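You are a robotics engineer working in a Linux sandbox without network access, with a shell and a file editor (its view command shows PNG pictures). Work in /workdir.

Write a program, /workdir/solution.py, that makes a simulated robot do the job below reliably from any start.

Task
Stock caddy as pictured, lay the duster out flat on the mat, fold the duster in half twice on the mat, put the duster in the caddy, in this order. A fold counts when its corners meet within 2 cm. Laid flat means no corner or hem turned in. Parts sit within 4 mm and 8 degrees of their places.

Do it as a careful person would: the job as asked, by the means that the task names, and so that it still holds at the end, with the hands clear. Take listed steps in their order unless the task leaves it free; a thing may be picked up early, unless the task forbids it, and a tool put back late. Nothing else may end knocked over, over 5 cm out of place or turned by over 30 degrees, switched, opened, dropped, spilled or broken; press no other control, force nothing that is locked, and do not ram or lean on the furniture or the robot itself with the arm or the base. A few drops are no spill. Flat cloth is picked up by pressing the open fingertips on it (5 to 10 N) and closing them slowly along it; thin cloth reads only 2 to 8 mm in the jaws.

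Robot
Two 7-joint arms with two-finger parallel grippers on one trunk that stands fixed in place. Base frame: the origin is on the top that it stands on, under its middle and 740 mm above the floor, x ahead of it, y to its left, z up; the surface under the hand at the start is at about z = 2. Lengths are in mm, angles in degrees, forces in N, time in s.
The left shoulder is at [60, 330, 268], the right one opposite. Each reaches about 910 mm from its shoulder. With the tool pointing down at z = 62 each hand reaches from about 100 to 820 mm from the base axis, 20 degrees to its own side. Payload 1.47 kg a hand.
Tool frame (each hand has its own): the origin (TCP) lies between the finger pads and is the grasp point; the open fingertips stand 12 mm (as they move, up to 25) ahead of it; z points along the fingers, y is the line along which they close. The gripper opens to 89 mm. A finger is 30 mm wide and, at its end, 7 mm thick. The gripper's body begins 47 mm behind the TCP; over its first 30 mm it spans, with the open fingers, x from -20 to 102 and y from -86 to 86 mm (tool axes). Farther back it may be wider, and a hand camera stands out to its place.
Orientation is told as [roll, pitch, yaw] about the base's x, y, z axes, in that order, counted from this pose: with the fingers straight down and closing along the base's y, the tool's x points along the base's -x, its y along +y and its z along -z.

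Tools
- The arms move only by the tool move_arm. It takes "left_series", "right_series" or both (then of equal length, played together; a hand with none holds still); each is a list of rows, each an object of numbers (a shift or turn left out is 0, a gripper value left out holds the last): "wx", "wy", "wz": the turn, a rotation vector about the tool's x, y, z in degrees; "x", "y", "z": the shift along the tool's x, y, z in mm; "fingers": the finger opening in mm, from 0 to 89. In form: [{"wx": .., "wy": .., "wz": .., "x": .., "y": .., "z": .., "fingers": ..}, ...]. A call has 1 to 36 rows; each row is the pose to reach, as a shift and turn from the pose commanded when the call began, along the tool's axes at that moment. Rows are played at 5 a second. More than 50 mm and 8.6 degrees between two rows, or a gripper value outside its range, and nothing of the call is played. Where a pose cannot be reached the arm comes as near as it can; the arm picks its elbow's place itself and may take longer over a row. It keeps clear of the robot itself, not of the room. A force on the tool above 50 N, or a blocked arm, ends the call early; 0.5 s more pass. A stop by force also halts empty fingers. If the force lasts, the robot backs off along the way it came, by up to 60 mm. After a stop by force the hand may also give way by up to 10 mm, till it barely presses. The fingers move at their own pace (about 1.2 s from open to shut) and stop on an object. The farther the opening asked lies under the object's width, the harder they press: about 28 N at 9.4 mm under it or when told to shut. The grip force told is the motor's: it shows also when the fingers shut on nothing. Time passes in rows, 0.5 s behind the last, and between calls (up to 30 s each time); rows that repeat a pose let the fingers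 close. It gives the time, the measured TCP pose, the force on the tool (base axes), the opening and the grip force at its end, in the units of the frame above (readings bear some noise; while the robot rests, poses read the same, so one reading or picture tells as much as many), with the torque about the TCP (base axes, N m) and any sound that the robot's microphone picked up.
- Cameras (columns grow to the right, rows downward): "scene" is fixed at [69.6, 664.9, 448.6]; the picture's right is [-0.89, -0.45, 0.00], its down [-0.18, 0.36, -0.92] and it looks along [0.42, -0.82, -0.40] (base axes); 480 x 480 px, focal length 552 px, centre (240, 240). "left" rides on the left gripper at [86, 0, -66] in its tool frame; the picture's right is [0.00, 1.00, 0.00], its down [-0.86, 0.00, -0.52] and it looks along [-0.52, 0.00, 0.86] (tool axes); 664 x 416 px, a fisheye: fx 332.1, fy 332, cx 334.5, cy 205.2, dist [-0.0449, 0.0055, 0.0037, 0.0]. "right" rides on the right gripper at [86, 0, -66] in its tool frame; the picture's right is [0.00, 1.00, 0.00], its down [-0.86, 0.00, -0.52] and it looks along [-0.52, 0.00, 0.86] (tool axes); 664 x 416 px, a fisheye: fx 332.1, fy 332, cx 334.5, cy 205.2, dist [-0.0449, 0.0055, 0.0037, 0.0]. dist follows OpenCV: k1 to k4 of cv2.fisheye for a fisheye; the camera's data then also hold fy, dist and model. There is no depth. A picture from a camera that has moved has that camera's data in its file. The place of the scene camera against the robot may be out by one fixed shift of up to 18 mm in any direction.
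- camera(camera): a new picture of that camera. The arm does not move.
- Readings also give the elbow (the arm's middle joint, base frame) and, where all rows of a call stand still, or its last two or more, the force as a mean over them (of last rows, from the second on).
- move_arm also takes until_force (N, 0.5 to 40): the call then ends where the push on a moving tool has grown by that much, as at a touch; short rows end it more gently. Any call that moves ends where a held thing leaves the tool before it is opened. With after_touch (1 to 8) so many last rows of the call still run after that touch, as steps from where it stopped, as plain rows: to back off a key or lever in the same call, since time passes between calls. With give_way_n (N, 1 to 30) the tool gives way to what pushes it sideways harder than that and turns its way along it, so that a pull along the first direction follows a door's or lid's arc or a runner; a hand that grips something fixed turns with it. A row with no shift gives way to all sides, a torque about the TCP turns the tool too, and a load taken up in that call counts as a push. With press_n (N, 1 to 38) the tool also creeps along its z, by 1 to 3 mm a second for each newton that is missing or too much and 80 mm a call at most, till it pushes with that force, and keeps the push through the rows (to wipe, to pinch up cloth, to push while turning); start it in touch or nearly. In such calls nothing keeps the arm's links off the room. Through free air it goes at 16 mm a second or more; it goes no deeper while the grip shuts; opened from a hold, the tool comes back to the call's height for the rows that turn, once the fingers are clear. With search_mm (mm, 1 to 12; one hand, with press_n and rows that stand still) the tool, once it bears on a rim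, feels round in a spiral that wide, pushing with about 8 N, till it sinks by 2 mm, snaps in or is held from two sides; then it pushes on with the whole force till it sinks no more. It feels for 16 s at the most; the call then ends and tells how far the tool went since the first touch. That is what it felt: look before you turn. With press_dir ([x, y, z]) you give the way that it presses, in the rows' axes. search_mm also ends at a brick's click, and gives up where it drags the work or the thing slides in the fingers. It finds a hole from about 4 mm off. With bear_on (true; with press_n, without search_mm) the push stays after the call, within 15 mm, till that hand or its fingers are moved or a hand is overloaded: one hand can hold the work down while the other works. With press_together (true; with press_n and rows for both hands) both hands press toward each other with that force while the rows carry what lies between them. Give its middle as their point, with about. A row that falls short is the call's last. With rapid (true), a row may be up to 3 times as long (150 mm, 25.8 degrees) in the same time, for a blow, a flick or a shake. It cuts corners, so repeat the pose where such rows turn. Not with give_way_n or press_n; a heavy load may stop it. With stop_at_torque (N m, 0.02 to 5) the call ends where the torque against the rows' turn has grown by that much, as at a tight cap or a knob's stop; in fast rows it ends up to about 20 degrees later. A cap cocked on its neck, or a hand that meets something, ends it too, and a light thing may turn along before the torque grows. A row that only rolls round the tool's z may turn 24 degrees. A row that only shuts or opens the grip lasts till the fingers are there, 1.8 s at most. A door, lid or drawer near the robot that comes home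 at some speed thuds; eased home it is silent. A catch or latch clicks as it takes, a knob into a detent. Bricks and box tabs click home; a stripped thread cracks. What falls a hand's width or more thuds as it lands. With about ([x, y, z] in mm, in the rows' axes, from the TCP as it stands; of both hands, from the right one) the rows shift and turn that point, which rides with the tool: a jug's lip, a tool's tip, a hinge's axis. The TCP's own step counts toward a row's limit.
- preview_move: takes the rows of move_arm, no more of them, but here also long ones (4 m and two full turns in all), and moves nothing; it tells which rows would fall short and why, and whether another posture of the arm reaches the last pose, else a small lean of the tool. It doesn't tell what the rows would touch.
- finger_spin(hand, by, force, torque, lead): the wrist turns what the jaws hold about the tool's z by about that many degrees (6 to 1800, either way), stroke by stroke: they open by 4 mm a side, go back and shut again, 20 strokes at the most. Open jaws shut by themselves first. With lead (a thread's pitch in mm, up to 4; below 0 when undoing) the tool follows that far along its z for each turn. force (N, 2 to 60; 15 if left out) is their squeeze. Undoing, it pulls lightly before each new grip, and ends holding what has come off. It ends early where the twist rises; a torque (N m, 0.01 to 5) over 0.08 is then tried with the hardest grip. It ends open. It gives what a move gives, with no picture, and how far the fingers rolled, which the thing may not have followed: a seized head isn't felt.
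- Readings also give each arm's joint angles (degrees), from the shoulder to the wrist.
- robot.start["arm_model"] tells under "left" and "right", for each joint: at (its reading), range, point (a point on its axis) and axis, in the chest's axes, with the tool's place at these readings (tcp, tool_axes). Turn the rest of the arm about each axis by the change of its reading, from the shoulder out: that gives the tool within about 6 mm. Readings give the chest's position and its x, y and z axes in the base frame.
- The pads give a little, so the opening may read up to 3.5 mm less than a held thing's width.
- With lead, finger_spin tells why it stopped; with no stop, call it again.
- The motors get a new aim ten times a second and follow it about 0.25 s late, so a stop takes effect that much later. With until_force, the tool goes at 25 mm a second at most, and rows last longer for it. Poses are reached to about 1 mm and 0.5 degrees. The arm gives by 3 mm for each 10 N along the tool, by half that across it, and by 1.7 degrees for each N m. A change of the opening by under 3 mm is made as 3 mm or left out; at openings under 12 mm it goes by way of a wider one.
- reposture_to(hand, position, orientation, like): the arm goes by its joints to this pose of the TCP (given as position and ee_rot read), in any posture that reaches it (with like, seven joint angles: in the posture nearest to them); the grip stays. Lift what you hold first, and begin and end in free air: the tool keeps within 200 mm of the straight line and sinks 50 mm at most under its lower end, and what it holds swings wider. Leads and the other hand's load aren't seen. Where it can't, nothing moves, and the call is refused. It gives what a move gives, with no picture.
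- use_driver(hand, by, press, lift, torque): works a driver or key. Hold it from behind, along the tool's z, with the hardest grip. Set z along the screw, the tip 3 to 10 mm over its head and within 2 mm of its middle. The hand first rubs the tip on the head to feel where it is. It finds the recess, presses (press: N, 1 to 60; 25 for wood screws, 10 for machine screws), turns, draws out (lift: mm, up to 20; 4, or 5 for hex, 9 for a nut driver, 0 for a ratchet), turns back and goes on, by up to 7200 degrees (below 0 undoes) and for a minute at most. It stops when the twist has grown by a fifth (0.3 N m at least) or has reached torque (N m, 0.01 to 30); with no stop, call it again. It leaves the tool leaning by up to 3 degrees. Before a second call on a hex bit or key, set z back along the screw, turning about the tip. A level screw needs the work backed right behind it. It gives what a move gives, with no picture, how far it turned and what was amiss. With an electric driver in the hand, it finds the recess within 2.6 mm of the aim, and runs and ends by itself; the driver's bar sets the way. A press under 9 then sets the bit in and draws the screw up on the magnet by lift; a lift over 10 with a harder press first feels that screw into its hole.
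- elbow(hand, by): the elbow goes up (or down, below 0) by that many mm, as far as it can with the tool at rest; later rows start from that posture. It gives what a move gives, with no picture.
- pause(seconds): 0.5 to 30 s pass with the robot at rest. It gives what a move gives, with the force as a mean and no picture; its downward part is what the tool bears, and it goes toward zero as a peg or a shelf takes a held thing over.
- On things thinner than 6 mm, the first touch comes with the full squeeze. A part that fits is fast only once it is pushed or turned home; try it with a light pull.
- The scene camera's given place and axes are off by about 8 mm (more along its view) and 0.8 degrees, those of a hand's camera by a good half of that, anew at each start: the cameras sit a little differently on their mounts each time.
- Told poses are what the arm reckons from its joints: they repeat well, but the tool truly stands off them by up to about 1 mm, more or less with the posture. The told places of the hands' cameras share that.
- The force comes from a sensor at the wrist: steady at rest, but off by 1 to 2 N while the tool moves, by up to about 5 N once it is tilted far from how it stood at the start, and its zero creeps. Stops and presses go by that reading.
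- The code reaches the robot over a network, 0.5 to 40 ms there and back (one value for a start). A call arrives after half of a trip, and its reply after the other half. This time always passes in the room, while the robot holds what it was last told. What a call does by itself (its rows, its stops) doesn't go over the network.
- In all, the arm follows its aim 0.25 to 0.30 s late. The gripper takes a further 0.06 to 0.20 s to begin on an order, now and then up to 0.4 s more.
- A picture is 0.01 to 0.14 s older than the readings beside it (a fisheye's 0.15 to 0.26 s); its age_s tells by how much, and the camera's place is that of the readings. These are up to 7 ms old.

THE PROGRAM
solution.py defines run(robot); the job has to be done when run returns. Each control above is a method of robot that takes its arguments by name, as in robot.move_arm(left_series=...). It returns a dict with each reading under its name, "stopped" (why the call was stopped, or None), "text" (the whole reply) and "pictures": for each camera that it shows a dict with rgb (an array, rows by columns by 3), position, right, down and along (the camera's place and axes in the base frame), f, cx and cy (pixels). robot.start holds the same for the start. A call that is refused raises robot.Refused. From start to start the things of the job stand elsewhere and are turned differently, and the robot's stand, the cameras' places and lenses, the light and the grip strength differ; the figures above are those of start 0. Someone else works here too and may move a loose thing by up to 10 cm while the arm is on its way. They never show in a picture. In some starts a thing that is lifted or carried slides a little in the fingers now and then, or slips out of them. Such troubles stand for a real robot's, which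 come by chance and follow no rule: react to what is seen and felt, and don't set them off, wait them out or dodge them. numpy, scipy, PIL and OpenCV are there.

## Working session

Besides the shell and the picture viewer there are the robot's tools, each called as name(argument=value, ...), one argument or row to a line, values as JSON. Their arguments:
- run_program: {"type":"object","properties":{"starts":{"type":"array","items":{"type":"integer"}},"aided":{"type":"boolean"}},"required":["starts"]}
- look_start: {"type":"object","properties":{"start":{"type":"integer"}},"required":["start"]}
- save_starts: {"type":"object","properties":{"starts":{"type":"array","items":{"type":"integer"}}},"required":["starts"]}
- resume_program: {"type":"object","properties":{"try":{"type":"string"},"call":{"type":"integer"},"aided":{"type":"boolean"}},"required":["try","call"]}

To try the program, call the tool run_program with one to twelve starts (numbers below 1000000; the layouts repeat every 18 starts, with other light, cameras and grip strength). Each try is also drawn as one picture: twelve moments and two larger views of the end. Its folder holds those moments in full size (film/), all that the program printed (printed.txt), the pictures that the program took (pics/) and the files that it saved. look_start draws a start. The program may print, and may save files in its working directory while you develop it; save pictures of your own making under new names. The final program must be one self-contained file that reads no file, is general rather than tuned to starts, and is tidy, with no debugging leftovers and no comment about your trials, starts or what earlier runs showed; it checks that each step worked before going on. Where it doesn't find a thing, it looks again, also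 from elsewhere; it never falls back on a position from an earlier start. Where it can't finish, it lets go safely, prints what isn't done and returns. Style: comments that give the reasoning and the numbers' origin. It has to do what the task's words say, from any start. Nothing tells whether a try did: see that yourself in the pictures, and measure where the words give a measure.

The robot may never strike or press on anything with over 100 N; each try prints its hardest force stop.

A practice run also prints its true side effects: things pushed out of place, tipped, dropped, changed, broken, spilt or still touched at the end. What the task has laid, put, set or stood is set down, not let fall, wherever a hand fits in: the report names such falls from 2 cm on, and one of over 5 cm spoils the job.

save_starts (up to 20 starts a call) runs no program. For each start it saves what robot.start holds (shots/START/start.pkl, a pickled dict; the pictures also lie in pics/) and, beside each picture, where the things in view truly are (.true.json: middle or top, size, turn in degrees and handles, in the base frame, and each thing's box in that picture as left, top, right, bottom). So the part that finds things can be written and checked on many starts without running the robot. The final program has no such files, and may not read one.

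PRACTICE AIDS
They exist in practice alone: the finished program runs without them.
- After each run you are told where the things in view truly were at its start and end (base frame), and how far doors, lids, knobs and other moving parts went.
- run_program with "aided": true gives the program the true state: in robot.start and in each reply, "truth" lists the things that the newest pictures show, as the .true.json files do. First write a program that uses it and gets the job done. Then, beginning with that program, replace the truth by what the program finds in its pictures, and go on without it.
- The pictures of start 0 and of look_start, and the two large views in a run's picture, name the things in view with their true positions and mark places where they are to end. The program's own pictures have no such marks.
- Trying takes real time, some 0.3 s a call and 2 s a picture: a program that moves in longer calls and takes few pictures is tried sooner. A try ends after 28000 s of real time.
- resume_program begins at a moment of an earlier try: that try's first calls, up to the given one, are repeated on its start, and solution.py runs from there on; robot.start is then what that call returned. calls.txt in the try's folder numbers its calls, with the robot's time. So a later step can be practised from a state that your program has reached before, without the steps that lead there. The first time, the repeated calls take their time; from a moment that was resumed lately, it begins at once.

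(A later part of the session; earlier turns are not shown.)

```bash
cd /workdir; cat dev/p0_head.py dev/p1_motion.py dev/p8_hands.py
```

```text
"""Stock the cleaning caddy, lay the duster flat, fold it twice and put it in the caddy.

Lengths are in mm, angles in degrees, forces in N, all in the base frame.
"""
from collections import Counter, namedtuple
from contextlib import suppress
from functools import cache, partial
from itertools import permutations, product

import cv2
import numpy as np
from scipy import ndimage
from scipy.optimize import least_squares, minimize
from scipy.spatial.transform import Rotation

HANDS = ("left", "right")
UP = np.array([0.0, 0.0, 1.0])


class Trouble(Exception):
    """A step that did not work out."""


def other(hand):
    return "left" if hand == "right" else "right"


def unit(v):
    v = np.asarray(v, float)
    return v / (np.linalg.norm(v, axis=-1, keepdims=True) + 1e-12)


def dist(a, b):
    return float(np.linalg.norm(np.subtract(a, b)))


def heading(v):
    return float(np.degrees(np.arctan2(v[1], v[0])))


def bearing(angle):
    """The level unit vector with that heading."""
    return np.array([np.cos(np.radians(angle)), np.sin(np.radians(angle))])


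def leftward(v):
    """A level vector turned by a quarter turn to the left."""
    v = np.asarray(v, float)
    return np.stack([-v[..., 1], v[..., 0]], -1)


def wrap(angle, about=0.0, period=360.0):
    return about + (angle - about + period / 2) % period - period / 2


def at_height(xy, z):
    xy = np.asarray(xy, float)[..., :2]
    return np.concatenate([xy, np.broadcast_to(z, xy.shape[:-1])[..., None]], -1)


def turn(vector):
    """The rotation matrix of a rotation vector in degrees."""
    return Rotation.from_rotvec(np.asarray(vector, float), degrees=True).as_matrix()


# ---------------------------------------------------------------------------------------------
# Poses and motion
# ---------------------------------------------------------------------------------------------

TOOL_DOWN = np.diag([-1.0, 1.0, -1.0])    # the tool's axes at roll = pitch = yaw = 0
CAMERA_AT = np.array([86.0, 0.0, -66.0])  # a hand camera in its tool frame
CAMERA_TILT = 31.0                        # it looks this far across the tool's z
ROW_TURN = 8.0                            # a row may turn 8.6 degrees
WRIST_RANGE = 165.0                       # the last joint ends at 175 degrees
OPEN = 89.0
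# From the arm model: the sixth joint lies 247 mm behind the TCP and 76 mm aside, toward the base,
# and the elbow's range lets it be 139 to 648 mm from the shoulder.
WRIST_BEHIND, WRIST_OFFSET, STRETCH = 247.0, 76.0, (135.0, 640.0)
SHOULDER_Z, UPPER_ARM, FOREARM = 268.0, 298.0, 351.0


class Pose(namedtuple("Pose", "position yaw lean")):
    """A tool pose: fingers down, turned by yaw, then leant by a level rotation vector."""

    def __new__(cls, position, yaw, lean=(0.0, 0.0)):
        return super().__new__(cls, np.array(position, float), float(yaw), np.array(lean, float))

    @property
    def axes(self):
        return turn([*self.lean, 0.0]) @ turn([0.0, 0.0, self.yaw]) @ TOOL_DOWN

    @classmethod
    def from_axes(cls, position, axes):
        pivot = np.cross(-UP, axes[:, 2])
        angle = np.degrees(np.arctan2(np.linalg.norm(pivot), -axes[2, 2]))
        lean = angle * unit(pivot)
        return cls(position, heading(-(turn(-lean) @ axes)[:, 0]), lean[:2])

    def moved(self, shift):
        return Pose(self.position + shift, self.yaw, self.lean)

    def at(self, position):
        return Pose(position, self.yaw, self.lean)

    def at_z(self, z):
        return self.at(at_height(self.position, z))

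    def toward(self, other, share):
        return Pose(*(a + share * (b - a) for a, b in zip(self, other)))


def lean_toward(direction, angle):
    """The lean that makes the fingers point that far toward a level direction."""
    return -angle * leftward(unit(np.asarray(direction)[:2]))


def camera_pose(camera, yaw, tilt=CAMERA_TILT):
    """The tool pose that puts its camera at a point; with the full tilt it looks straight down."""
    pose = Pose(camera, yaw, lean_toward(bearing(yaw), -tilt))
    return pose.moved(-pose.axes @ CAMERA_AT)


def tip_reach(opening):
    """How far the fingertips stand ahead of the TCP: 12 when open, 25 when shut, along an arc."""
    return float(np.interp(opening, [0, 20, 40, 60, 75, 89], [25.0, 24.5, 23.0, 20.0, 16.5, 12.0]))


class Arms:
    """Both arms, driven by absolute poses; keeps the newest readings."""

    def __init__(self, robot):
        self.robot = robot
        self.reading = dict(robot.start)
        self.stopped = None
        self.base = {h: np.array(robot.start["arm_model"][h]["point"][0][:2]) for h in HANDS}
        self.aim = {h: self.pose(h) for h in HANDS}  # the pose last commanded, which rows count from

    def call(self, control, **arguments):
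        if time.time()-T0>CAP: raise TimeUp  #DBG
        try:
            reply = getattr(self.robot, control)(**arguments)
        except self.robot.Refused as why:
            raise Trouble(f"{control} was refused: {why}") from None
        self.reading.update(reply)
        self.stopped = reply["stopped"]
        return reply

    def opening(self, hand):
        return self.reading[hand + "_opening"]

    def squeeze(self, hand):
        return self.reading[hand + "_finger_force"]

    def force(self, hand):
        return np.array(self.reading[hand + "_force"])

    def torque(self, hand):
        return np.array(self.reading[hand + "_ft_torque"])

    def radius(self, hand, point):
        return dist(point[:2], self.base[hand])

    def mid_yaw(self, hand, point):
        """The yaw that has the last joint in mid-range: the camera faces away from the arm's base."""
        return heading(point[:2] - self.base[hand]) + (180.0 if hand == "left" else -180.0)

    def wrist(self, hand, point, yaw):
        """About how far from its middle the last joint stands at such a pose."""
        return abs(wrap(yaw - self.mid_yaw(hand, np.asarray(point))))

    def stretch(self, hand, pose):
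        """How far the upright arm's sixth joint is from its shoulder."""
        flange = pose.position - WRIST_BEHIND * pose.axes[:, 2]
        return float(np.hypot(self.radius(hand, flange) - WRIST_OFFSET, flange[2] - SHOULDER_Z))

    def ease(self, hand, pose):
        """How far a pose is from the limits of the upright arm, in mm or degrees; below 0 it is beyond one."""
        flange, stretch = pose.position - WRIST_BEHIND * pose.axes[:, 2], self.stretch(hand, pose)
        return min(self.radius(hand, flange) - 160, stretch - STRETCH[0], STRETCH[1] - stretch,
                   WRIST_RANGE - self.wrist(hand, flange, pose.yaw))

    def drawn_in(self, hand, pose):
        """The pose, moved toward the arm's base as far as it takes to reach it at its height."""
        inward = at_height(unit(self.base[hand] - pose.position[:2]), 0.0)
        while self.stretch(hand, pose) > STRETCH[1] and self.radius(hand, pose.position) > 400:
            pose = pose.moved(3 * inward)
        return pose

    def spheres(self, hand, pose):
        """Middles and radii of spheres round the upright arm; the joints' housings stand out sideways."""
        shoulder = at_height(self.base[hand], SHOULDER_Z)
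        flange = pose.position - WRIST_BEHIND * pose.axes[:, 2]
        outward = at_height(unit((flange - shoulder)[:2]), 0.0)
        wrist = flange - WRIST_OFFSET * unit(outward - pose.axes[:, 2] * (outward @ pose.axes[:, 2]))
        stretch, line = dist(wrist, shoulder), unit(wrist - shoulder)
        along = np.clip((stretch ** 2 + UPPER_ARM ** 2 - FOREARM ** 2) / (2 * stretch), -UPPER_ARM, UPPER_ARM)
        elbow = shoulder + along * line + np.sqrt(UPPER_ARM ** 2 - along ** 2) * np.cross(line, np.cross(UP, outward))
        middles = [*np.linspace(shoulder, shoulder - UP * 200, 3), *np.linspace(shoulder, elbow, 4)[1:],
                   *np.linspace(elbow, wrist, 5)[1:], *np.linspace(flange, pose.position, 4),
                   *(pose.position + pose.axes @ part for part in (CAMERA_AT, (0, 45, -50), (0, -45, -50)))]
        return np.array(middles), np.array([140, 65, 65, 100, 100, 110, 70, 70, 70, 90, 55, 55, 55, 30, 35, 40, 40])

    def gap(self, **poses):
        """The room between the arms, with the hands at these poses or else where they are."""
        (a, ra), (b, rb) = (self.spheres(h, poses.get(h, self.aim[h])) for h in HANDS)
        return float((np.linalg.norm(a[:, None] - b, axis=2) - ra[:, None] - rb).min())

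    def pose(self, hand):
        """The measured pose. Its yaw counts whole turns, so that no move winds past the wrist's stop."""
        axes = Rotation.from_euler("xyz", self.reading[hand + "_ee_rot"], degrees=True).as_matrix()
        pose = Pose.from_axes(self.reading[hand + "_position"], axes @ TOOL_DOWN)
        joint = self.reading[hand + "_joint angles"][6] * (1 if hand == "left" else -1)
        return Pose(pose.position, wrap(pose.yaw, self.mid_yaw(hand, pose.position) + joint), pose.lean)

    def unwound(self, hand, pose):
        return Pose(pose.position, wrap(pose.yaw, self.mid_yaw(hand, pose.position)), pose.lean)

    def rows(self, hand, poses, fingers=None):
        now = self.aim[hand]
        back = now.axes.T
        rows = []
        for pose in poses:
            shift = back @ (pose.position - now.position)
            twist = Rotation.from_matrix(back @ pose.axes).as_rotvec(degrees=True)
            row = dict(zip(("x", "y", "z", "wx", "wy", "wz"), map(float, (*shift, *twist))))
            rows.append(row if fingers is None else dict(row, fingers=float(fingers)))
        return rows

    def follow(self, paths, step=45.0, fingers=None, **options):
        """Move through way poses, {hand: [pose, ...]}, `step` mm a row; two hands keep in step."""
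        tracks = {h: [self.aim[h]] for h in paths}
        for goals in zip(*paths.values()):
            legs = {h: (tracks[h][-1], self.unwound(h, goal)) for h, goal in zip(paths, goals)}
            count = int(np.ceil(max(max(
                dist(a.position, b.position) / step,
                np.hypot(b.yaw - a.yaw, dist(a.lean, b.lean) * 1.1) / ROW_TURN, 0.01)
                for a, b in legs.values())))
            for h, (a, b) in legs.items():
                tracks[h] += [a.toward(b, k / count) for k in range(1, count + 1)]
        tracks = {h: track[1:] for h, track in tracks.items()}
        while True:
            # A call has 36 rows at most, and its turn must stay under half a revolution.
            count = min(36, *(len(track) for track in tracks.values()))
            while any(abs(track[count - 1].yaw - track[0].yaw) > 150 for track in tracks.values()):
                count -= 1
            series = {h + "_series": self.rows(h, track[:count], fingers) for h, track in tracks.items()}
            self.call("move_arm", **series, **options)
            ends = {h: track[count - 1] for h, track in tracks.items()}
            tracks = {h: track[count:] for h, track in tracks.items()}
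            self.track_aims(ends)
            if self.stopped or any(self.missed(h, end) for h, end in ends.items()):
                return False
            if not any(tracks.values()):
                return True

    def track_aims(self, goals):
        """The arm ends up to 1 mm beside its aim, at random; so trust the goal, unless it gave up on it."""
        for hand, goal in goals.items():
            now = self.pose(hand)
            goal = Pose(goal.position, wrap(goal.yaw, now.yaw), goal.lean)
            off = self.stopped or dist(now.position, goal.position) > 4 or self.missed(hand, goal)
            self.aim[hand] = goal.toward(now, 1.0 if off else 0.2)

    def missed(self, hand, goal):
        now = self.pose(hand)
        twist = np.degrees(Rotation.from_matrix(now.axes.T @ goal.axes).magnitude())
        return dist(now.position, goal.position) > 8 or twist > 4

    def go(self, hand, *poses, **options):
        self.go_both({hand: poses}, **options)

    def go_both(self, paths, **options):
        if not self.follow(paths, **options):
            raise Trouble(f"{' and '.join(paths)} hand did not arrive: {self.stopped or 'out of reach'}")

    def can_reach(self, hand, *poses):
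        """Ask the robot whether the way through these poses is open to the arm."""
        track = [self.aim[hand]]
        for pose in poses:
            a, b = track[-1], self.unwound(hand, pose)
            count = int(abs(b.yaw - a.yaw) // 60) + 1
            track += [a.toward(b, k / count) for k in range(1, count + 1)]
        reply = self.robot.preview_move(**{hand + "_series": self.rows(hand, track[1:])})
        return "fall short" not in reply["text"]

    def square_up(self, hand, tolerance=30.0):
        """Undo the elbow's drift, which brings joints to their stops and swings the wrist toward the other arm."""
        joints, pose = self.reading[hand + "_joint angles"], self.aim[hand]
        if max(abs(joints[2]), abs(joints[4])) > tolerance:
            side = 1 if hand == "left" else -1
            upright = [-side * heading(pose.position[:2] - self.base[hand]), 0.0, 0.0, joints[3], 0.0, joints[5],
                       side * (pose.yaw - self.mid_yaw(hand, pose.position))]
            angles = Rotation.from_matrix(pose.axes @ TOOL_DOWN).as_euler("xyz", degrees=True)
            t=self.reading['t']  #DBG
            try:
                self.call("reposture_to", hand=hand, position=pose.position.tolist(), orientation=angles.tolist(),
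                          like=[float(angle) for angle in upright])
            except Trouble as why:
                log(why)  #DBG
                return
            show(self,hand,'squared from %s in %.1f'%(np.round(joints),self.reading['t']-t))  #DBG
            self.track_aims({hand: pose})

    def set_fingers(self, hands, opening, **options):
        self.call("move_arm", **{h + "_series": [{"fingers": float(opening)}] for h in hands}, **options)

    def press(self, rows, force, **options):
        """Play rows, {hand: [row, ...]}, while the tools press along their z; they end where that took them."""
        reply = self.call("move_arm", **{h + "_series": rows[h] for h in rows}, press_n=force, **options)
        self.aim.update({h: self.pose(h) for h in rows})
        return reply


# ---------------------------------------------------------------------------------------------
# Handling the duster
# ---------------------------------------------------------------------------------------------

PINCH = 30.0        # the opening from which a pleat is pinched up beside a hem
WIDE_PINCH = 41.0   # from this one, three strips wide, the two strips nearest to the middle rise
PINCH_FORCE = 8.0   # within the 5 to 10 N advised
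PIN_FORCE = 5.0     # one fingertip holds the cloth down with this while the other moves
LIGHT_FORCE = 3.0   # enough for the fingertips to take the cloth along
INSET = 22.0        # this far inside a hem, both open fingertips stand on the cloth
SIDES = {"left": 1, "right": -1}
CLEAR_Z = 110.0     # an empty hand passes over the duster at this height
FIRM_PLEAT = 1.55   # a pleat reads 2 mm in the jaws; what reads less is a bare edge, and slips


def tips_at(point, z, yaw, lean=(0.0, 0.0)):
    """The pose that has the shut fingertips at height z over a point."""
    pose = Pose(at_height(point, z), yaw, lean)
    return pose.moved(-tip_reach(0) * pose.axes[:, 2])


def touching(point, yaw, lean=(0.0, 0.0)):
    """The pose that has the fingertips on the cloth; leaning, they stand on one end of their 30 mm edge."""
    pose = tips_at(point, CLOTH_Z, yaw, lean)
    return pose.moved(15 * pose.axes[:, 0] * np.clip(10 * pose.axes[2, 0], -1, 1))


def closing(opening):
    """The openings, 3 mm apart, by which fingertips on the cloth gather a whole number of strips from each side.

    Gathering more would raise the next strip on one side only, and the pleat would be off its line.
    """
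    end = opening % (2 * STRIP)
    if end < 12:
        return [*np.arange(opening - 3, 11, -3), 6.0, 0.0, 0.0, 0.0]
    return [*np.linspace(opening, end, int(opening - end) // 3 + 1)[1:], end, end, end]


def finger_rows(opening, openings, still=0):
    """Rows that slide the fingers over the cloth; `still` is the side of the tool's y whose finger stays put.

    The tool follows fingertips that draw back as they open. The tiny shifts make the rows timed; plain ones
    would move the fingers at full speed.
    """
    return [{"fingers": float(f), "y": still * float(opening - f) / 2,
             "z": max(tip_reach(opening) - tip_reach(f), 0.0) + 0.01 * k} for k, f in enumerate(openings)]


def middle_of(station):
    return np.mean([pose.position[:2] for pose in station.values()], axis=0)


class ClothHands:
    """The moves that all work on the duster is made of. A station is a pose for each hand that takes part."""

    def __init__(self, bench):
        self.bench, self.arms = bench, bench.arms

    def leeway(self, stations, opening=PINCH):
        """How far a series of stations stays from the arms' limits, the furniture and the other arm."""
        arms, margins = self.arms, []
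        # A hand that holds the cloth can't unwind its wrist on the way.
        wound = {h: arms.unwound(h, pose).yaw - pose.yaw for h, pose in stations[0].items()}
        between = [{h: a[h].toward(b[h], share) for h in a} for a, b in zip(stations, stations[1:])
                   for share in np.linspace(0, 1, 2 + int(dist(middle_of(a), middle_of(b)) // 25))[1:-1]]
        for station in stations + between:
            margins.append(arms.gap(**{h: station.get(h, self.bench.parking(h)) for h in HANDS}))
            for hand, pose in station.items():
                points = hand_points(pose, opening)
                margins += [arms.ease(hand, pose), self.bench.room(points), self.bench.caddy_room(points),
                            WRIST_RANGE - abs(pose.yaw + wound[hand] - arms.mid_yaw(hand, pose.position))]
            if min(margins) < 0:
                break
        return min(margins)

    def best(self, plans, opening=PINCH):
        """Of (merit, stations, plan), the plan of most merit that the arms have room for, or None.

        Checking the room takes time, so `stations` is a function that gives them. 20 mm of room is plenty.
        """
        most, chosen = -np.inf, None
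        for merit, stations, plan in sorted(plans, key=lambda plan: -plan[0]):
            if merit > most and (room := self.leeway(stations(), opening)) > 0:
                if merit - max(20 - room, 0) / 10 > most:
                    most, chosen = merit - max(20 - room, 0) / 10, plan
        return chosen

    def viewpoint(self, hand, eye):
        """The pose for a view from `eye`, or from near it, that is clear of all else and needs least turning."""
        options = []
        for aside in ((0, 0, 0), (70, 0, 0), (70, -70, 0), (70, 70, 0), (140, 0, 0), (140, -100, 0)):
            for yaw in range(0, 360, 15):
                # With this tilt what lies under the camera shows above the picture's middle, clear of the fingers.
                tilt = 23.0 + np.degrees(bearing(yaw) @ aside[:2] / eye[2])
                pose = self.arms.unwound(hand, camera_pose(eye + aside, yaw, tilt))
                options.append((abs(pose.yaw - self.arms.aim[hand].yaw) + 3 * np.linalg.norm(aside)
                                + 30 * max(30 - self.leeway([{hand: pose}], OPEN), 0), pose))
        return min(options, key=lambda option: option[0])[1]

    def look(self, middle, height=430.0, z=CLOTH_Z):
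        """The duster, seen from straight above; where it isn't, the mat and the table beside it are tried."""
        places = [self.bench.mat.world(place) for place in ((0, 0), (0, 350), (-60, -300), (200, 400))]
        sheet = None
        for _ in range(3 + len(places)):
            hand = "left" if middle[1] > -260 and self.arms.radius("left", middle) > 260 else "right"
            self.bench.park(other(hand))
            self.bench.move(hand, self.viewpoint(hand, at_height(middle, height)), CLEAR_Z, fingers=OPEN)
            view = self.bench.look(hand)
            found = find_duster(view)
            if found is not None:
                sheet = Sheet(view, found, z)
                if dist(sheet.middle, middle[:2]) < (100 if sheet.whole else 15):
                    break
                middle = sheet.middle
            elif places:
                middle, height = places.pop(0), 480.0
        if not sheet:
            raise Trouble("the duster was not found")
        pw(self.arms,'LOOK %.2f'%sheet.share)  #DBG
        log('   ',sheet.is_flat(),*sheet.dbg,np.array(sheet.box).round(),sheet.size.round(),[round(c.flaw,1) for c in sheet.corners if c.flaw<5])  #DBG
        return sheet

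    def approach(self, station, opening, holding):
        """Bring the hands down until their fingertips touch the cloth; gives the torques felt before that."""
        arms = self.arms
        if not holding:
            for hand in set(HANDS) - set(station):
                self.bench.park(hand)
            # Each hand may stand where the other has to go; then one clears out first.
            if len(station) == 2 and max(arms.gap(**{h: station[h].at_z(CLEAR_Z)}) for h in HANDS) < 60:
                self.bench.park("left")
        for hand in sorted(station, key=lambda h: -arms.gap(**{h: station[h]})):
            self.bench.move(hand, station[hand].at_z(CLEAR_Z), CLEAR_Z, fingers=opening)
            arms.square_up(hand)
        arms.go_both({h: [pose.moved(UP * 45)] for h, pose in station.items()})
        arms.call("pause", seconds=0.5)
        idle = {h: arms.torque(h) for h in station}
        for hand, pose in station.items():
            arms.follow({hand: [pose.moved(UP * -8)]}, step=5.0, until_force=2.5)
        return idle

    def pinch(self, station, opening=PINCH, holding=()):
        """Press the open fingertips on the cloth and close them along it; gives the hands that stayed empty."""
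        arms = self.arms
        self.level(self.approach(station, opening, holding), opening)
        arms.press(dict.fromkeys(station, finger_rows(opening, closing(opening))), PINCH_FORCE)
        self.shut(station)
        return [hand for hand in station if not self.holds(hand, FIRM_PLEAT)]

    def shut(self, hands):
        """Take the push off the fingertips, so that they drag no more cloth along, and shut them on the pleat."""
        arms = self.arms
        o=[arms.opening(h) for h in hands]  #DBG
        arms.follow({h: [arms.aim[h].moved(UP * 2)] for h in hands})
        arms.follow({h: [arms.aim[h].moved(UP * z) for z in (0, 0, 0, 2, 3)] for h in hands}, fingers=0)
        pw(arms,'pinched %s from %s'%([arms.opening(h) for h in hands],o))  #DBG

    def level(self, idle, opening):
        """Tilt the pressing hands till both fingertips bear.

        A third of a degree lifts one of them off; across a step between layers it takes several degrees.
        """
        arms = self.arms
        tilts, steps, turned = (dict.fromkeys(idle, value) for value in (0.0, 0.0, False))
        L=[]  #DBG
        for _ in range(6):
            arms.press({h: [{"wx": tilt}] * 3 for h, tilt in tilts.items()}, PINCH_FORCE)
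            for h in idle:
                # The load's lever, as a share of the way from the middle to a fingertip.
                uneven = (arms.torque(h) - idle[h]) @ arms.aim[h].axes[:, 0] * 1000 / PINCH_FORCE / (opening / 2 + 3)
                L.append('%s%.1f'%(h[0],uneven))  #DBG
                tilts[h] = 0.0
                if abs(uneven) > 0.5:
                    turned[h] |= uneven * steps[h] < 0
                    size = np.clip(abs(steps[h]) * (0.5 if turned[h] else 2.0), 0.35, 2.0)
                    tilts[h] = steps[h] = float(size * np.sign(uneven))
            if not any(tilts.values()):
                break
        log('  level',*L)  #DBG

    def holds(self, hand, least=0.9):
        return self.arms.opening(hand) > least

    def carry(self, stations, step=28.0):
        self.arms.go_both({h: [station[h] for station in stations] for h in stations[0]}, step=step)
        if not all(self.holds(hand) for hand in stations[0]):
            raise Trouble("the duster slipped out")

    def rise(self, hands):
        self.arms.go_both({h: [self.arms.aim[h].at_z(max(CLEAR_Z, self.arms.aim[h].position[2]))] for h in hands})

    def release(self, hands, opening=40.0):
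        """Open the fingers lightly pressed on the cloth, which spreads the pleat out again."""
        self.arms.press(dict.fromkeys(hands, [{"fingers": f} for f in (0.0, 0.0, opening)]), LIGHT_FORCE)
        pw(self.arms,'released')  #DBG
        self.rise(hands)

    def tauten(self, most):
        """Draw the hands apart, by `most` at most, until the cloth between them is just taut; gives by how much."""
        arms = self.arms
        before = arms.aim["left"].position - arms.aim["right"].position
        along, gained = at_height(unit(before[:2]), 0.0), 0.0
        arms.call("pause", seconds=0.5)
        slack = (arms.force("right") - arms.force("left")) @ along / 2
        for _ in range(4):
            arms.follow({h: [arms.aim[h].moved(side * (most - gained) / 2 * along)] for h, side in SIDES.items()},
                        step=4.0, until_force=2.0)
            stopped = arms.stopped
            arms.call("pause", seconds=0.5)
            gained = (arms.aim["left"].position - arms.aim["right"].position - before) @ along
            tension = (arms.force("right") - arms.force("left")) @ along / 2 - slack
            log('  taut %.0f + %.0f of %.0f tension %.1f (%.1f)'%(before@along,gained,most,tension,slack),bool(stopped))  #DBG
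            # The sensor errs by as much while the tool moves, so only a pull that lasts at rest counts.
            if tension > 0.6 or not stopped:
                break
        # The two arms give by 0.3 mm for each newton.
        return gained - 2.0 - 0.6 * tension

    def set_down(self):
        """After a mishap: lay down whatever still hangs from a hand, and let go of it there."""
        arms = self.arms
        for hand in sorted(HANDS, key=lambda h: arms.opening(h) < 20 and self.holds(h)):
            now = arms.aim[hand]
            if arms.opening(hand) < 20 and self.holds(hand) and now.position[2] > 60:
                ends = [tips_at(now.position[:2] + reach * bearing(way), 15.0, now.yaw)
                        for reach in (0.8 * now.position[2], 0.4 * now.position[2], 0.0) for way in range(0, 360, 30)]
                if arms.opening(other(hand)) > 20:
                    with suppress(Trouble):
                        self.bench.park(other(hand))
                arms.follow({hand: [next((end for end in ends if self.leeway([{hand: end}]) > 15), ends[-1])]})
            arms.set_fingers([hand], max(arms.opening(hand) // 1, 40.0))
            arms.follow({hand: [arms.aim[hand].at_z(max(CLEAR_Z, arms.aim[hand].position[2]))]})

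    def slide(self, start, end):
        """Press the shut fingertips on the cloth and draw it over the table, from one station to another."""
        arms = self.arms
        self.approach(start, 0.0, ())
        arms.press({h: [{"z": 0.0}] * 2 for h in start}, LIGHT_FORCE)
        shifts = {h: end[h].position - start[h].position for h in start}
        count = min(int(max(map(np.linalg.norm, shifts.values())) // 12) + 1, 35)
        shares = [*np.arange(1, count + 1) / count, 1.0]
        arms.press({h: arms.rows(h, [arms.aim[h].moved(shifts[h] * share) for share in shares]) for h in start},
                   LIGHT_FORCE)
        pw(arms,'slid %s %s'%(arms.stopped,[arms.force(h) for h in start]))  #DBG
        self.rise(start)
```

```bash
cd /workdir; cat dev/p7_sheet.py dev/p9_lay.py
```

```text
# ---------------------------------------------------------------------------------------------
# Seeing the duster
# ---------------------------------------------------------------------------------------------

SIDE = 274.0     # the duster is square; this is how it measures in a picture, lying flat
CLOTH_Z = 3.0    # the height of its outline where it lies flat
STRIP = 13.85    # it kinks in straight strips this wide, twenty to a side

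# A corner of the outline: its two hems leave it `ahead` (counterclockwise) and `behind`, the cloth ends
# `blunt` mm short of where they meet, and `flaw` is small where it looks like one of the cloth's own.
Corner = namedtuple("Corner", "point index ahead behind blunt flaw")


def duster_mask(view):
    return view.colour((36, 60), sat=(0.42, 1.0), val=(0.08, 9.0))


def find_duster(view):
    """The middle of the largest yellow patch on the table, or None."""
    found = patches(TABLE.draw(view, duster_mask(view), 15.0) > 0.5, 4000 / TABLE.cell ** 2)
    return TABLE.points[found[0]].mean(0) if found else None


class Sheet:
    """The duster as a view from above shows it: its outline and its corners."""

    def __init__(self, view, middle, z=CLOTH_Z):
        self.view = view
        self.grid = grid = Grid(middle - 300, middle + 300, 1.0)
        rgb = grid.draw(view, view.rgb, z)
        near = ndimage.binary_dilation(patches(grid.draw(view, duster_mask(view), z) > 0.5, 1)[0], iterations=4)
        # Red less blue, as a share of both, is 0.5 on the cloth in light and shade, and 0 on the table.
        yellow = ndimage.gaussian_filter((rgb[..., 0] - rgb[..., 2]) / (rgb[..., 0] + rgb[..., 2] + 0.02), 0.8)
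        self.mask = ndimage.binary_fill_holes(patches(near & (yellow > 0.45 * np.median(yellow[near])), 1)[0])
        self.share = float(self.mask.sum()) / SIDE ** 2
        self.hidden = float(np.interp(self.share, (0.9, 0.97), (1, 0)))  # how likely more than a tip is out of sight
        self.middle = grid.points[self.mask].mean(0)
        self.depth = ndimage.distance_transform_edt(self.mask)
        self.outline = self.evenly(grid.outline(self.mask))
        outward = -leftward(self.along(np.arange(len(self.outline)), 4))
        self.whole = view.sees(at_height(self.outline + 6 * outward, z)).mean() > 0.98
        # The smallest rectangle round it; of its four turns, the one nearest to the robot's own.
        centre, _, angle = cv2.minAreaRect(self.outline.astype(np.float32))
        self.box = Frame(*centre, wrap(angle, period=90))
        self.size = np.ptp(self.box.local(self.outline), axis=0)
        # What sticks out along its diagonals: far right, far left, near left and near right.
        self.quad = np.array([self.outline[np.argmax(self.outline @ bearing(self.box.angle + diagonal))]
                              for diagonal in (-45, 45, 135, 225)])
        # Hem 0 is the far one; the left, the near and the right one follow.
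        self.hems = np.linalg.norm(np.roll(self.quad, -1, axis=0) - self.quad, axis=1)
        # How far each of these falls short of the rectangle's corner, along both sides together.
        self.blunt = (self.size - np.abs(2 * self.box.local(self.quad))).sum(1) / 2
        self.corners = self.find_corners()
        self.sharp = [any(c.flaw < 2.3 and c.blunt < 9 and dist(c.point, tip) < 14 for c in self.corners)
                      for tip in self.quad]

    @staticmethod
    def evenly(points):
        """A closed outline, smoothed, counterclockwise and with a point every mm."""
        points = ndimage.gaussian_filter1d(points, 1.2, axis=0, mode="wrap")
        if np.sum(leftward(points) * np.roll(points, -1, 0)) < 0:
            points = points[::-1]
        points = np.vstack([points, points[:1]])
        way = np.concatenate([[0], np.cumsum(np.linalg.norm(np.diff(points, axis=0), axis=1))])
        return np.column_stack([np.interp(np.arange(0, way[-1], 1.0), way, points[:, k]) for k in range(2)])

    def at(self, index):
        return self.outline[np.asarray(index, int) % len(self.outline)]

    def along(self, index, span=8):
        return unit(self.at(np.add(index, span)) - self.at(np.subtract(index, span)))

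    def inside(self, point, inset):
        """The place nearest to a point that lies so far inside the outline."""
        deep = self.grid.points[self.depth >= min(inset, self.depth.max())]
        return deep[np.argmin(np.linalg.norm(deep - point, axis=1))]

    def share_beyond(self, point, direction):
        """How much of the cloth's area shows beyond a point, in that direction."""
        return float(np.sum((self.grid.points[self.mask][::16] - point) @ direction > 0)) * 16 / SIDE ** 2

    def tips(self):
        """Where the outline sticks out: the corners of its hull."""
        hull = cv2.convexHull(self.outline.astype(np.float32))
        return cv2.approxPolyDP(hull, 6.0, True)[:, 0].astype(float)

    def bends(self, span):
        """By how much the outline turns left at each of its points, from `span` before it to `span` after."""
        index = np.arange(len(self.outline))
        before, after = self.along(index - span, span - 1), self.along(index + span, span - 1)
        bend = np.degrees(np.arctan2(np.sum(leftward(before) * after, 1), np.sum(before * after, 1)))
        return ndimage.gaussian_filter1d(bend, span / 3.5, mode="wrap")

    def line(self, first, last):
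        """The line through a stretch of outline: a point, the direction and how far the stretch strays."""
        points = self.at(np.arange(min(first, last), max(first, last)))
        middle = points.mean(0)
        direction = np.linalg.svd(points - middle, full_matrices=False)[2][0]
        direction *= np.sign(direction @ (self.at(last) - self.at(first)))
        return middle, direction, float(np.std((points - middle) @ leftward(direction)))

    def find_corners(self):
        """The outline's convex bends, best first: sharp ones, and at a coarser scale those with a curled tip."""
        found = []
        for span, near, far, tip, penalty in ((7, 5, 32, 2.0, 0.0), (24, 24, 70, 17.0, 0.8)):
            bend = self.bends(span)
            for k in np.flatnonzero((bend > 45) & (bend == ndimage.maximum_filter1d(bend, 4 * span, mode="wrap"))):
                (a, u, stray_a), (b, v, stray_b) = self.line(k + near, k + far), self.line(k - near, k - far)
                angle = np.degrees(np.arccos(np.clip(u @ v, -1, 1)))
                if 40 < angle < 135:
                    point = a + u * np.linalg.solve(np.column_stack([u, -v]), b - a)[0]
                    blunt = np.linalg.norm(self.at(np.arange(k - near - 3, k + near + 4)) - point, axis=1).min()
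                    flaw = abs(angle - 90) / 12 + max(blunt - tip, 0) / 1.5 + max(stray_a, stray_b) + penalty
                    found.append(Corner(point, int(k), u, v, float(blunt), float(flaw)))
        corners = []
        for corner in sorted(found, key=lambda corner: corner.flaw):
            if all(dist(corner.point, better.point) > 28 for better in corners):
                corners.append(corner)
        return corners

    def is_flat(self):
        """Whether it shows all of its square. The least that can be turned in, one strip or a corner cut that
        far back, shortens a side or blunts a corner; a ridge leaves a notch in the outline."""
        notch = (self.size / 2 - np.abs(self.box.local(self.outline))).min(1)
        self.dbg=(self.hems.round(),self.blunt.round(),notch.max().round(1),''.join('.S'[int(v)] for v in self.sharp))  #DBG
        square = self.hems.min() > SIDE - 16 and self.blunt.max() < 16 and notch.max() < 12
        return self.whole and square and all(self.sharp)


# ---------------------------------------------------------------------------------------------
# Opening the duster
# ---------------------------------------------------------------------------------------------

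TRAIL_LEAN = 20.0   # the fingers point back along cloth that they draw, so it isn't kinked at their tips
HEM_SPAN = SIDE - 2 * INSET
FLAP = 13.0         # a hem pinched at the inset hangs this far out of the jaws
HANG_Z = 335.0      # held beside two corners, the cloth hangs 245 mm down; held anyhow, up to this much
HANG_AT = np.array([335.0, 90.0])  # here it can be turned round clear of the leaflet and the arms
TO_MAT = -90        # the course from the free part of the table to the mat

# A place to pinch, the corner of the outline that it lies in if there is a clean one, and what it promises.
Hold = namedtuple("Hold", "point tip corner merit")


class Pair(namedtuple("Pair", "middle heading span splay twists")):
    """Two hands on one line of the cloth, which runs with that heading from the right hand to the left one.

    They lean apart by `splay` to make room for their wrists; `twists` are their yaws less the heading.
    """

    def hands(self, lean):
        along = bearing(self.heading)
        return {h: (self.middle + side * self.span / 2 * along, self.heading + self.twists[h],
                    np.add(lean, lean_toward(-side * along, self.splay))) for h, side in SIDES.items()}

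    def touching(self, lean=(0.0, 0.0)):
        return {h: touching(*place) for h, place in self.hands(lean).items()}

    def at(self, z, shift=(0.0, 0.0), lean=(0.0, 0.0)):
        return {h: tips_at(point + shift, z, yaw, tilt) for h, (point, yaw, tilt) in self.hands(lean).items()}

    def lifted(self):
        """The pair as it is carried: with some slack, and less the 15 mm a side that splayed fingers stand inward."""
        return self._replace(span=0.95 * (self.span - 30 * (self.splay > 0)))


def twist_choices():
    """A hand pinches the same pleat with its camera on either side."""
    return [dict(zip(HANDS, halves)) for halves in product((0.0, 180.0), repeat=2)]


class Opener(ClothHands):
    """Opens the heap.

    Hung taut from two places and drawn down over the table, the cloth shows its own corners at the tail end.
    Hung from two of those, it lies open.
    """

    def __init__(self, bench):
        super().__init__(bench)
        self.tail = None         # the direction in which the part that hung lowest was laid
        self.sound_head = False  # whether the hem opposite is known to have nothing turned in
        self.chance = np.random.default_rng(0)  # breaks ties, so that a hold that fails isn't tried for ever

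    def take(self, station, inward):
        """Pinch the cloth up; a hand that stays empty tries again, wider and farther inside."""
        empty = self.pinch(station)
        if empty:
            self.release(empty)
            again = {h: station[h].moved(at_height(4 * unit(inward - station[h].position[:2]), 0.0)) for h in empty}
            self.pinch(again, WIDE_PINCH, holding=set(station) - set(empty))
        if not all(self.holds(hand, FIRM_PLEAT) for hand in station):
            raise Trouble("the fingers came up empty")

    def holds_on(self, sheet):
        corners = [corner for corner in sheet.corners if corner.flaw < 3.0]
        places = [(corner.point, corner) for corner in corners]
        places += [(tip, None) for tip in sheet.tips() if all(dist(tip, corner.point) > 30 for corner in corners)]
        for tip, corner in places:
            merit = 0.3 * self.chance.random()
            if corner:
                # A blunt corner of the open duster is turned in, and a pinch there would keep it so.
                merit += max(0.8 * min(3.5 - corner.flaw, 2.5) - 1.2 * (corner.blunt > 9 and sheet.share > 0.8), 0)
            if self.tail is not None:
                way = sheet.outline @ self.tail
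                merit += 2.0 * sheet.hidden * (tip @ self.tail - way.min()) / np.ptp(way)
            yield Hold(sheet.inside(tip, INSET), tip, corner, merit)

    def trail_plans(self, sheet, holds):
        """Ways to hang the duster from one hand and draw it away from the robot, beside the leaflet."""
        back = lean_toward((-1, 0), TRAIL_LEAN)

        def stations(hand, grip, quarter, far, lane):
            yaw = wrap(180 + quarter, self.arms.mid_yaw(hand, np.array([350, lane])))
            return [{hand: pose} for pose in (
                grip, grip.at_z(150), tips_at((180, lane), 375, yaw, back), tips_at((190, lane), 330, yaw, back),
                tips_at((far - 70, lane), 35, yaw, back / 2), tips_at((far, lane), 8, yaw))]

        for hold in holds:
            # In a heap no corner looks clean; what sticks out farthest is most likely one.
            merit = dist(hold.tip, sheet.middle) / 20 + hold.merit / 4 + hold.point[0] / 80
            inward = heading(sheet.middle - hold.point)
            for hand, quarter, lean, far, aside in product(HANDS, (0, 180), (0, 14, -14), (560, 510), (0, 50)):
                grip = touching(hold.point, inward + quarter, lean_toward(bearing(inward), lean))
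                lane = max(self.bench.mat.y + self.bench.leaflet[1] + 60, 70) + aside
                plan = partial(stations, hand, self.arms.unwound(hand, grip), quarter, far, lane)
                yield merit + far / 100 - aside / 100 - abs(lean) / 20, plan, plan

    def trail(self, sheet, holds):
        plan = self.best(self.trail_plans(sheet, holds))
        if not plan:
            raise Trouble("no hand can get at the duster")
        stations = plan()
        log('TRAIL',[{h:(p.position.astype(int).tolist(),int(p.yaw)) for h,p in st.items()} for st in (stations[0],stations[-1])])  #DBG
        self.take(stations[0], sheet.middle)
        self.tail = None
        self.carry(stations[1:3])
        self.arms.call("pause", seconds=0.5)
        pw(self.arms,'hanging')  #DBG
        self.carry(stations[3:])
        self.release(stations[0])
        self.tail, self.sound_head = np.array([-1.0, 0.0]), False
        return middle_of(stations[-1]) + 110 * self.tail

    def lift_stations(self, pair, goal):
        """From the pinch up to where the duster hangs free, with its line turned to the heading `goal`."""
        turn_by = wrap(goal - pair.heading)
        pair = pair._replace(heading=goal - turn_by)
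        return [pair.touching(), pair.lifted().at(130.0), *(
            pair.lifted()._replace(heading=pair.heading + share * turn_by).at(
                130 + share * (HANG_Z - 130), share * (HANG_AT - pair.middle))
            for share in (1 / 3, 2 / 3, 1))]

    def pair_merit(self, sheet, first, second):
        """How likely two holds are the ends of a hem that has the cloth on its left."""
        span, outward = dist(first.point, second.point), -leftward(unit(second.point - first.point))
        # What lies right of the line ends up as a flap; where it reaches far, the line is likely a diagonal.
        flap = sheet.share_beyond(first.point + INSET * outward, outward)
        across = np.interp(((sheet.outline - first.point) @ outward).max(), (40, 65), (0, 1))
        too_long = max(dist(first.tip, second.tip) - SIDE - 4, span - HEM_SPAN - 18, 0)
        # Where most of the cloth shows, a short hem has an end turned in.
        too_short = max(SIDE - 10 - dist(first.tip, second.tip), 0) * (sheet.share > 0.75)
        if span < 88 or flap > min(0.35 * sheet.share, 0.2):
            return None
        return (first.merit + second.merit + min(span, HEM_SPAN) / 60 - min(too_long / 8 + too_short / 10, 4)
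                - 12 * flap - 2 * across)

    def pair_plans(self, sheet):
        """Ways to take the duster in both hands, with the course on which it is then laid."""
        for first, second in permutations(self.holds_on(sheet), 2):
            merit, line = self.pair_merit(sheet, first, second), second.point - first.point
            if merit is None:
                continue
            # A pleat runs along the hem where that shows, and else along the line.
            hems = first.corner and first.corner.ahead, second.corner and -second.corner.behind
            in_line = [hem is not None and hem @ unit(line) > 0.7 for hem in hems]
            slants = [wrap(heading(hem) - heading(line)) if fits else 0.0 for hem, fits in zip(hems, in_line)]
            # Hung from both ends of a hem it will come down open; so then it is laid toward the mat.
            whole_hem = all(in_line) and sheet.share > 0.6 and abs(dist(first.tip, second.tip) - SIDE + 10) < 22
            # A hem known to be sound outweighs the tail's: the mat's edge will turn out what is tucked in there.
            sound = self.sound_head and self.tail is not None and leftward(unit(line)) @ self.tail > 0.7
            promise = 2 + (5.5 * sheet.hidden + 0.5) * (sound and sheet.share > 0.75)
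            for way, halves, splay, to_mat in product((1, -1), twist_choices(), (0, 8, 16, 24), {False, whole_hem}):
                twists = {h: halves[h] + slant for h, slant in zip(("right", "left")[::way], slants)}
                pair = Pair(first.point + line / 2, heading(way * line), np.linalg.norm(line), splay, twists)
                course = TO_MAT if to_mat else 90 - 90 * way
                turn_by = abs(wrap(course + 90 * way - pair.heading))
                if turn_by < 125 and (not to_mat or self.can_lay_on_mat(way, halves["left"], halves["right"])):
                    # A camera between the hands leaves fewer ways to lay the cloth down.
                    cramped = 0.3 * ((halves["left"] == 0) + (halves["right"] != 0))
                    yield (merit + promise * to_mat - splay / 16 - turn_by / 200 - cramped,
                           partial(self.lift_stations, pair, course + 90 * way), (pair, way, course))

    @cache
    def can_lay_on_mat(self, way, *twists):
        pair = Pair(HANG_AT, TO_MAT + 90 * way, HEM_SPAN + 8, 0, dict(zip(HANDS, twists)))
        return bool(self.best(self.lay_plans(pair, TO_MAT)))

    def lay_places(self, course):
        """Where a lay may end, with the merit of each place."""
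        mat = self.bench.mat
        if course == TO_MAT:
            # A hem that lies on the table can't be drawn up the mat's edge, so it is put down beyond that.
            for x, over in product((20, 5, -10), (110, 85, 60, 160, 210)):
                yield x / 60 - abs(over - 110) / 100, mat.world((x, MAT_SIZE[1] / 2 - over))
        else:
            for x, y in product(range(200, 560, 30), mat.y + np.arange(160, 500, 35)):
                # Both hands get at all four corners if its middle comes to lie near (400, 80).
                if (astray := (x, y) - 115 * bearing(course) - (400, 80))[0] ** 2 < 80 ** 2:
                    yield -np.linalg.norm(astray * (2, 1)) / 150, np.array([x, y])

    def lay_plans(self, pair, course):
        """Ways to draw the hanging duster down over the table, with room for its tail."""
        forward = bearing(course)
        back, ahead = lean_toward(-forward, TRAIL_LEAN), lean_toward(forward, 15.0)

        def stations(laid, travel, lean):
            # It comes down as fast as the hands go forward, and is then drawn on for what way is left.
            drop = min(travel - 25, 250 if abs(pair.span - HEM_SPAN) < 20 else 305)
            path = ((-travel, HANG_Z, lean * back), (5 - travel, drop, lean * back),
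                    (drop - travel - 24, FLAP + 16, lean * back), (0, FLAP + 12, ahead),
                    # Dragged on, the flap would be turned in; so the hands come down backward, which turns it out.
                    (0, FLAP + 4, ahead), (-FLAP, 9, 0 * ahead))
            return [pair.at(HANG_Z), *(laid.at(z, x * forward, tilt) for x, z, tilt in path)]

        for (merit, end), travel, lean, splay in product(self.lay_places(course), (340, 310, 285), (1, 0),
                                                         {0, 16, pair.splay}):
            # The tail needs room, and so does the stretching of the hem afterward.
            area = [end + x * forward + side * (pair.span / 2 + wider) * leftward(forward)
                    for x, wider in ((25 - travel, 0), (75 * (course != TO_MAT), 45 * (course == 0)))
                    for side in (-1, 1)]
            if self.bench.room(at_height(area, 0.0)) > 0:
                plan = partial(stations, pair._replace(middle=end, splay=splay), travel, lean)
                yield merit + travel / 70 + lean / 3 - splay / 12, plan, plan

    def lay(self, pair, way, course, sheet):
        stations = self.lift_stations(pair, course + 90 * way)
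        log('PAIR way %d course %d span %.0f splay %d'%(way,course,pair.span,pair.splay),{h:(p.position[:2].astype(int).tolist(),int(p.yaw),near(self.arms,p.position)) for h,p in stations[0].items()})  #DBG
        self.take(stations[0], sheet.middle)
        self.tail = None
        self.carry(stations[1:])
        span = pair.lifted().span
        span += self.tauten(340.0 - span)
        pw(self.arms,'hanging')  #DBG
        # Now that the line is taut, the pleats run along it.
        twists = {h: 180.0 * np.round(twist / 180) for h, twist in pair.twists.items()}
        plan = self.best(self.lay_plans(Pair(HANG_AT, course + 90 * way, span, pair.splay, twists), course))
        if not plan:
            raise Trouble("there is no room to lay the duster down")
        stations = plan()
        log('  lay',[{h[0]:p.position.astype(int).tolist() for h,p in st.items()} for st in (stations[1],stations[-1])])  #DBG
        self.carry(stations[1:2])
        self.arms.call("pause", seconds=0.7)
        self.carry(stations[2:5])
        self.carry(stations[5:], step=6.0)
        # Two single pleats read under 3.4 mm, and between them a hem that is all there comes taut at its length.
        self.sound_head = (course != TO_MAT and abs(span - HEM_SPAN) < 20
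                           and max(map(self.arms.opening, HANDS)) < 3.4)
        self.release(HANDS)
        self.tail = -bearing(course)
        return middle_of(stations[-1]) + 100 * self.tail

    def open_further(self, sheet):
        """One step toward an open duster; gives about where it then lies. A heap is too small for two hands."""
        plan = self.best(self.pair_plans(sheet)) if self.tail is not None or sheet.share > 0.3 else None
        return self.lay(*plan, sheet) if plan else self.trail(sheet, self.holds_on(sheet))

    def unfold(self, sheet):
        """Taken by its edges, a folded duster would stay folded; so its top layer is lifted by the middle."""
        points = sheet.box.world(np.array([(0, 0), (0, 30), (0, -30), (30, 0), (-30, 0)]))
        return self.trail(sheet, [Hold(point, sheet.middle, None, 0.0) for point in points])
```

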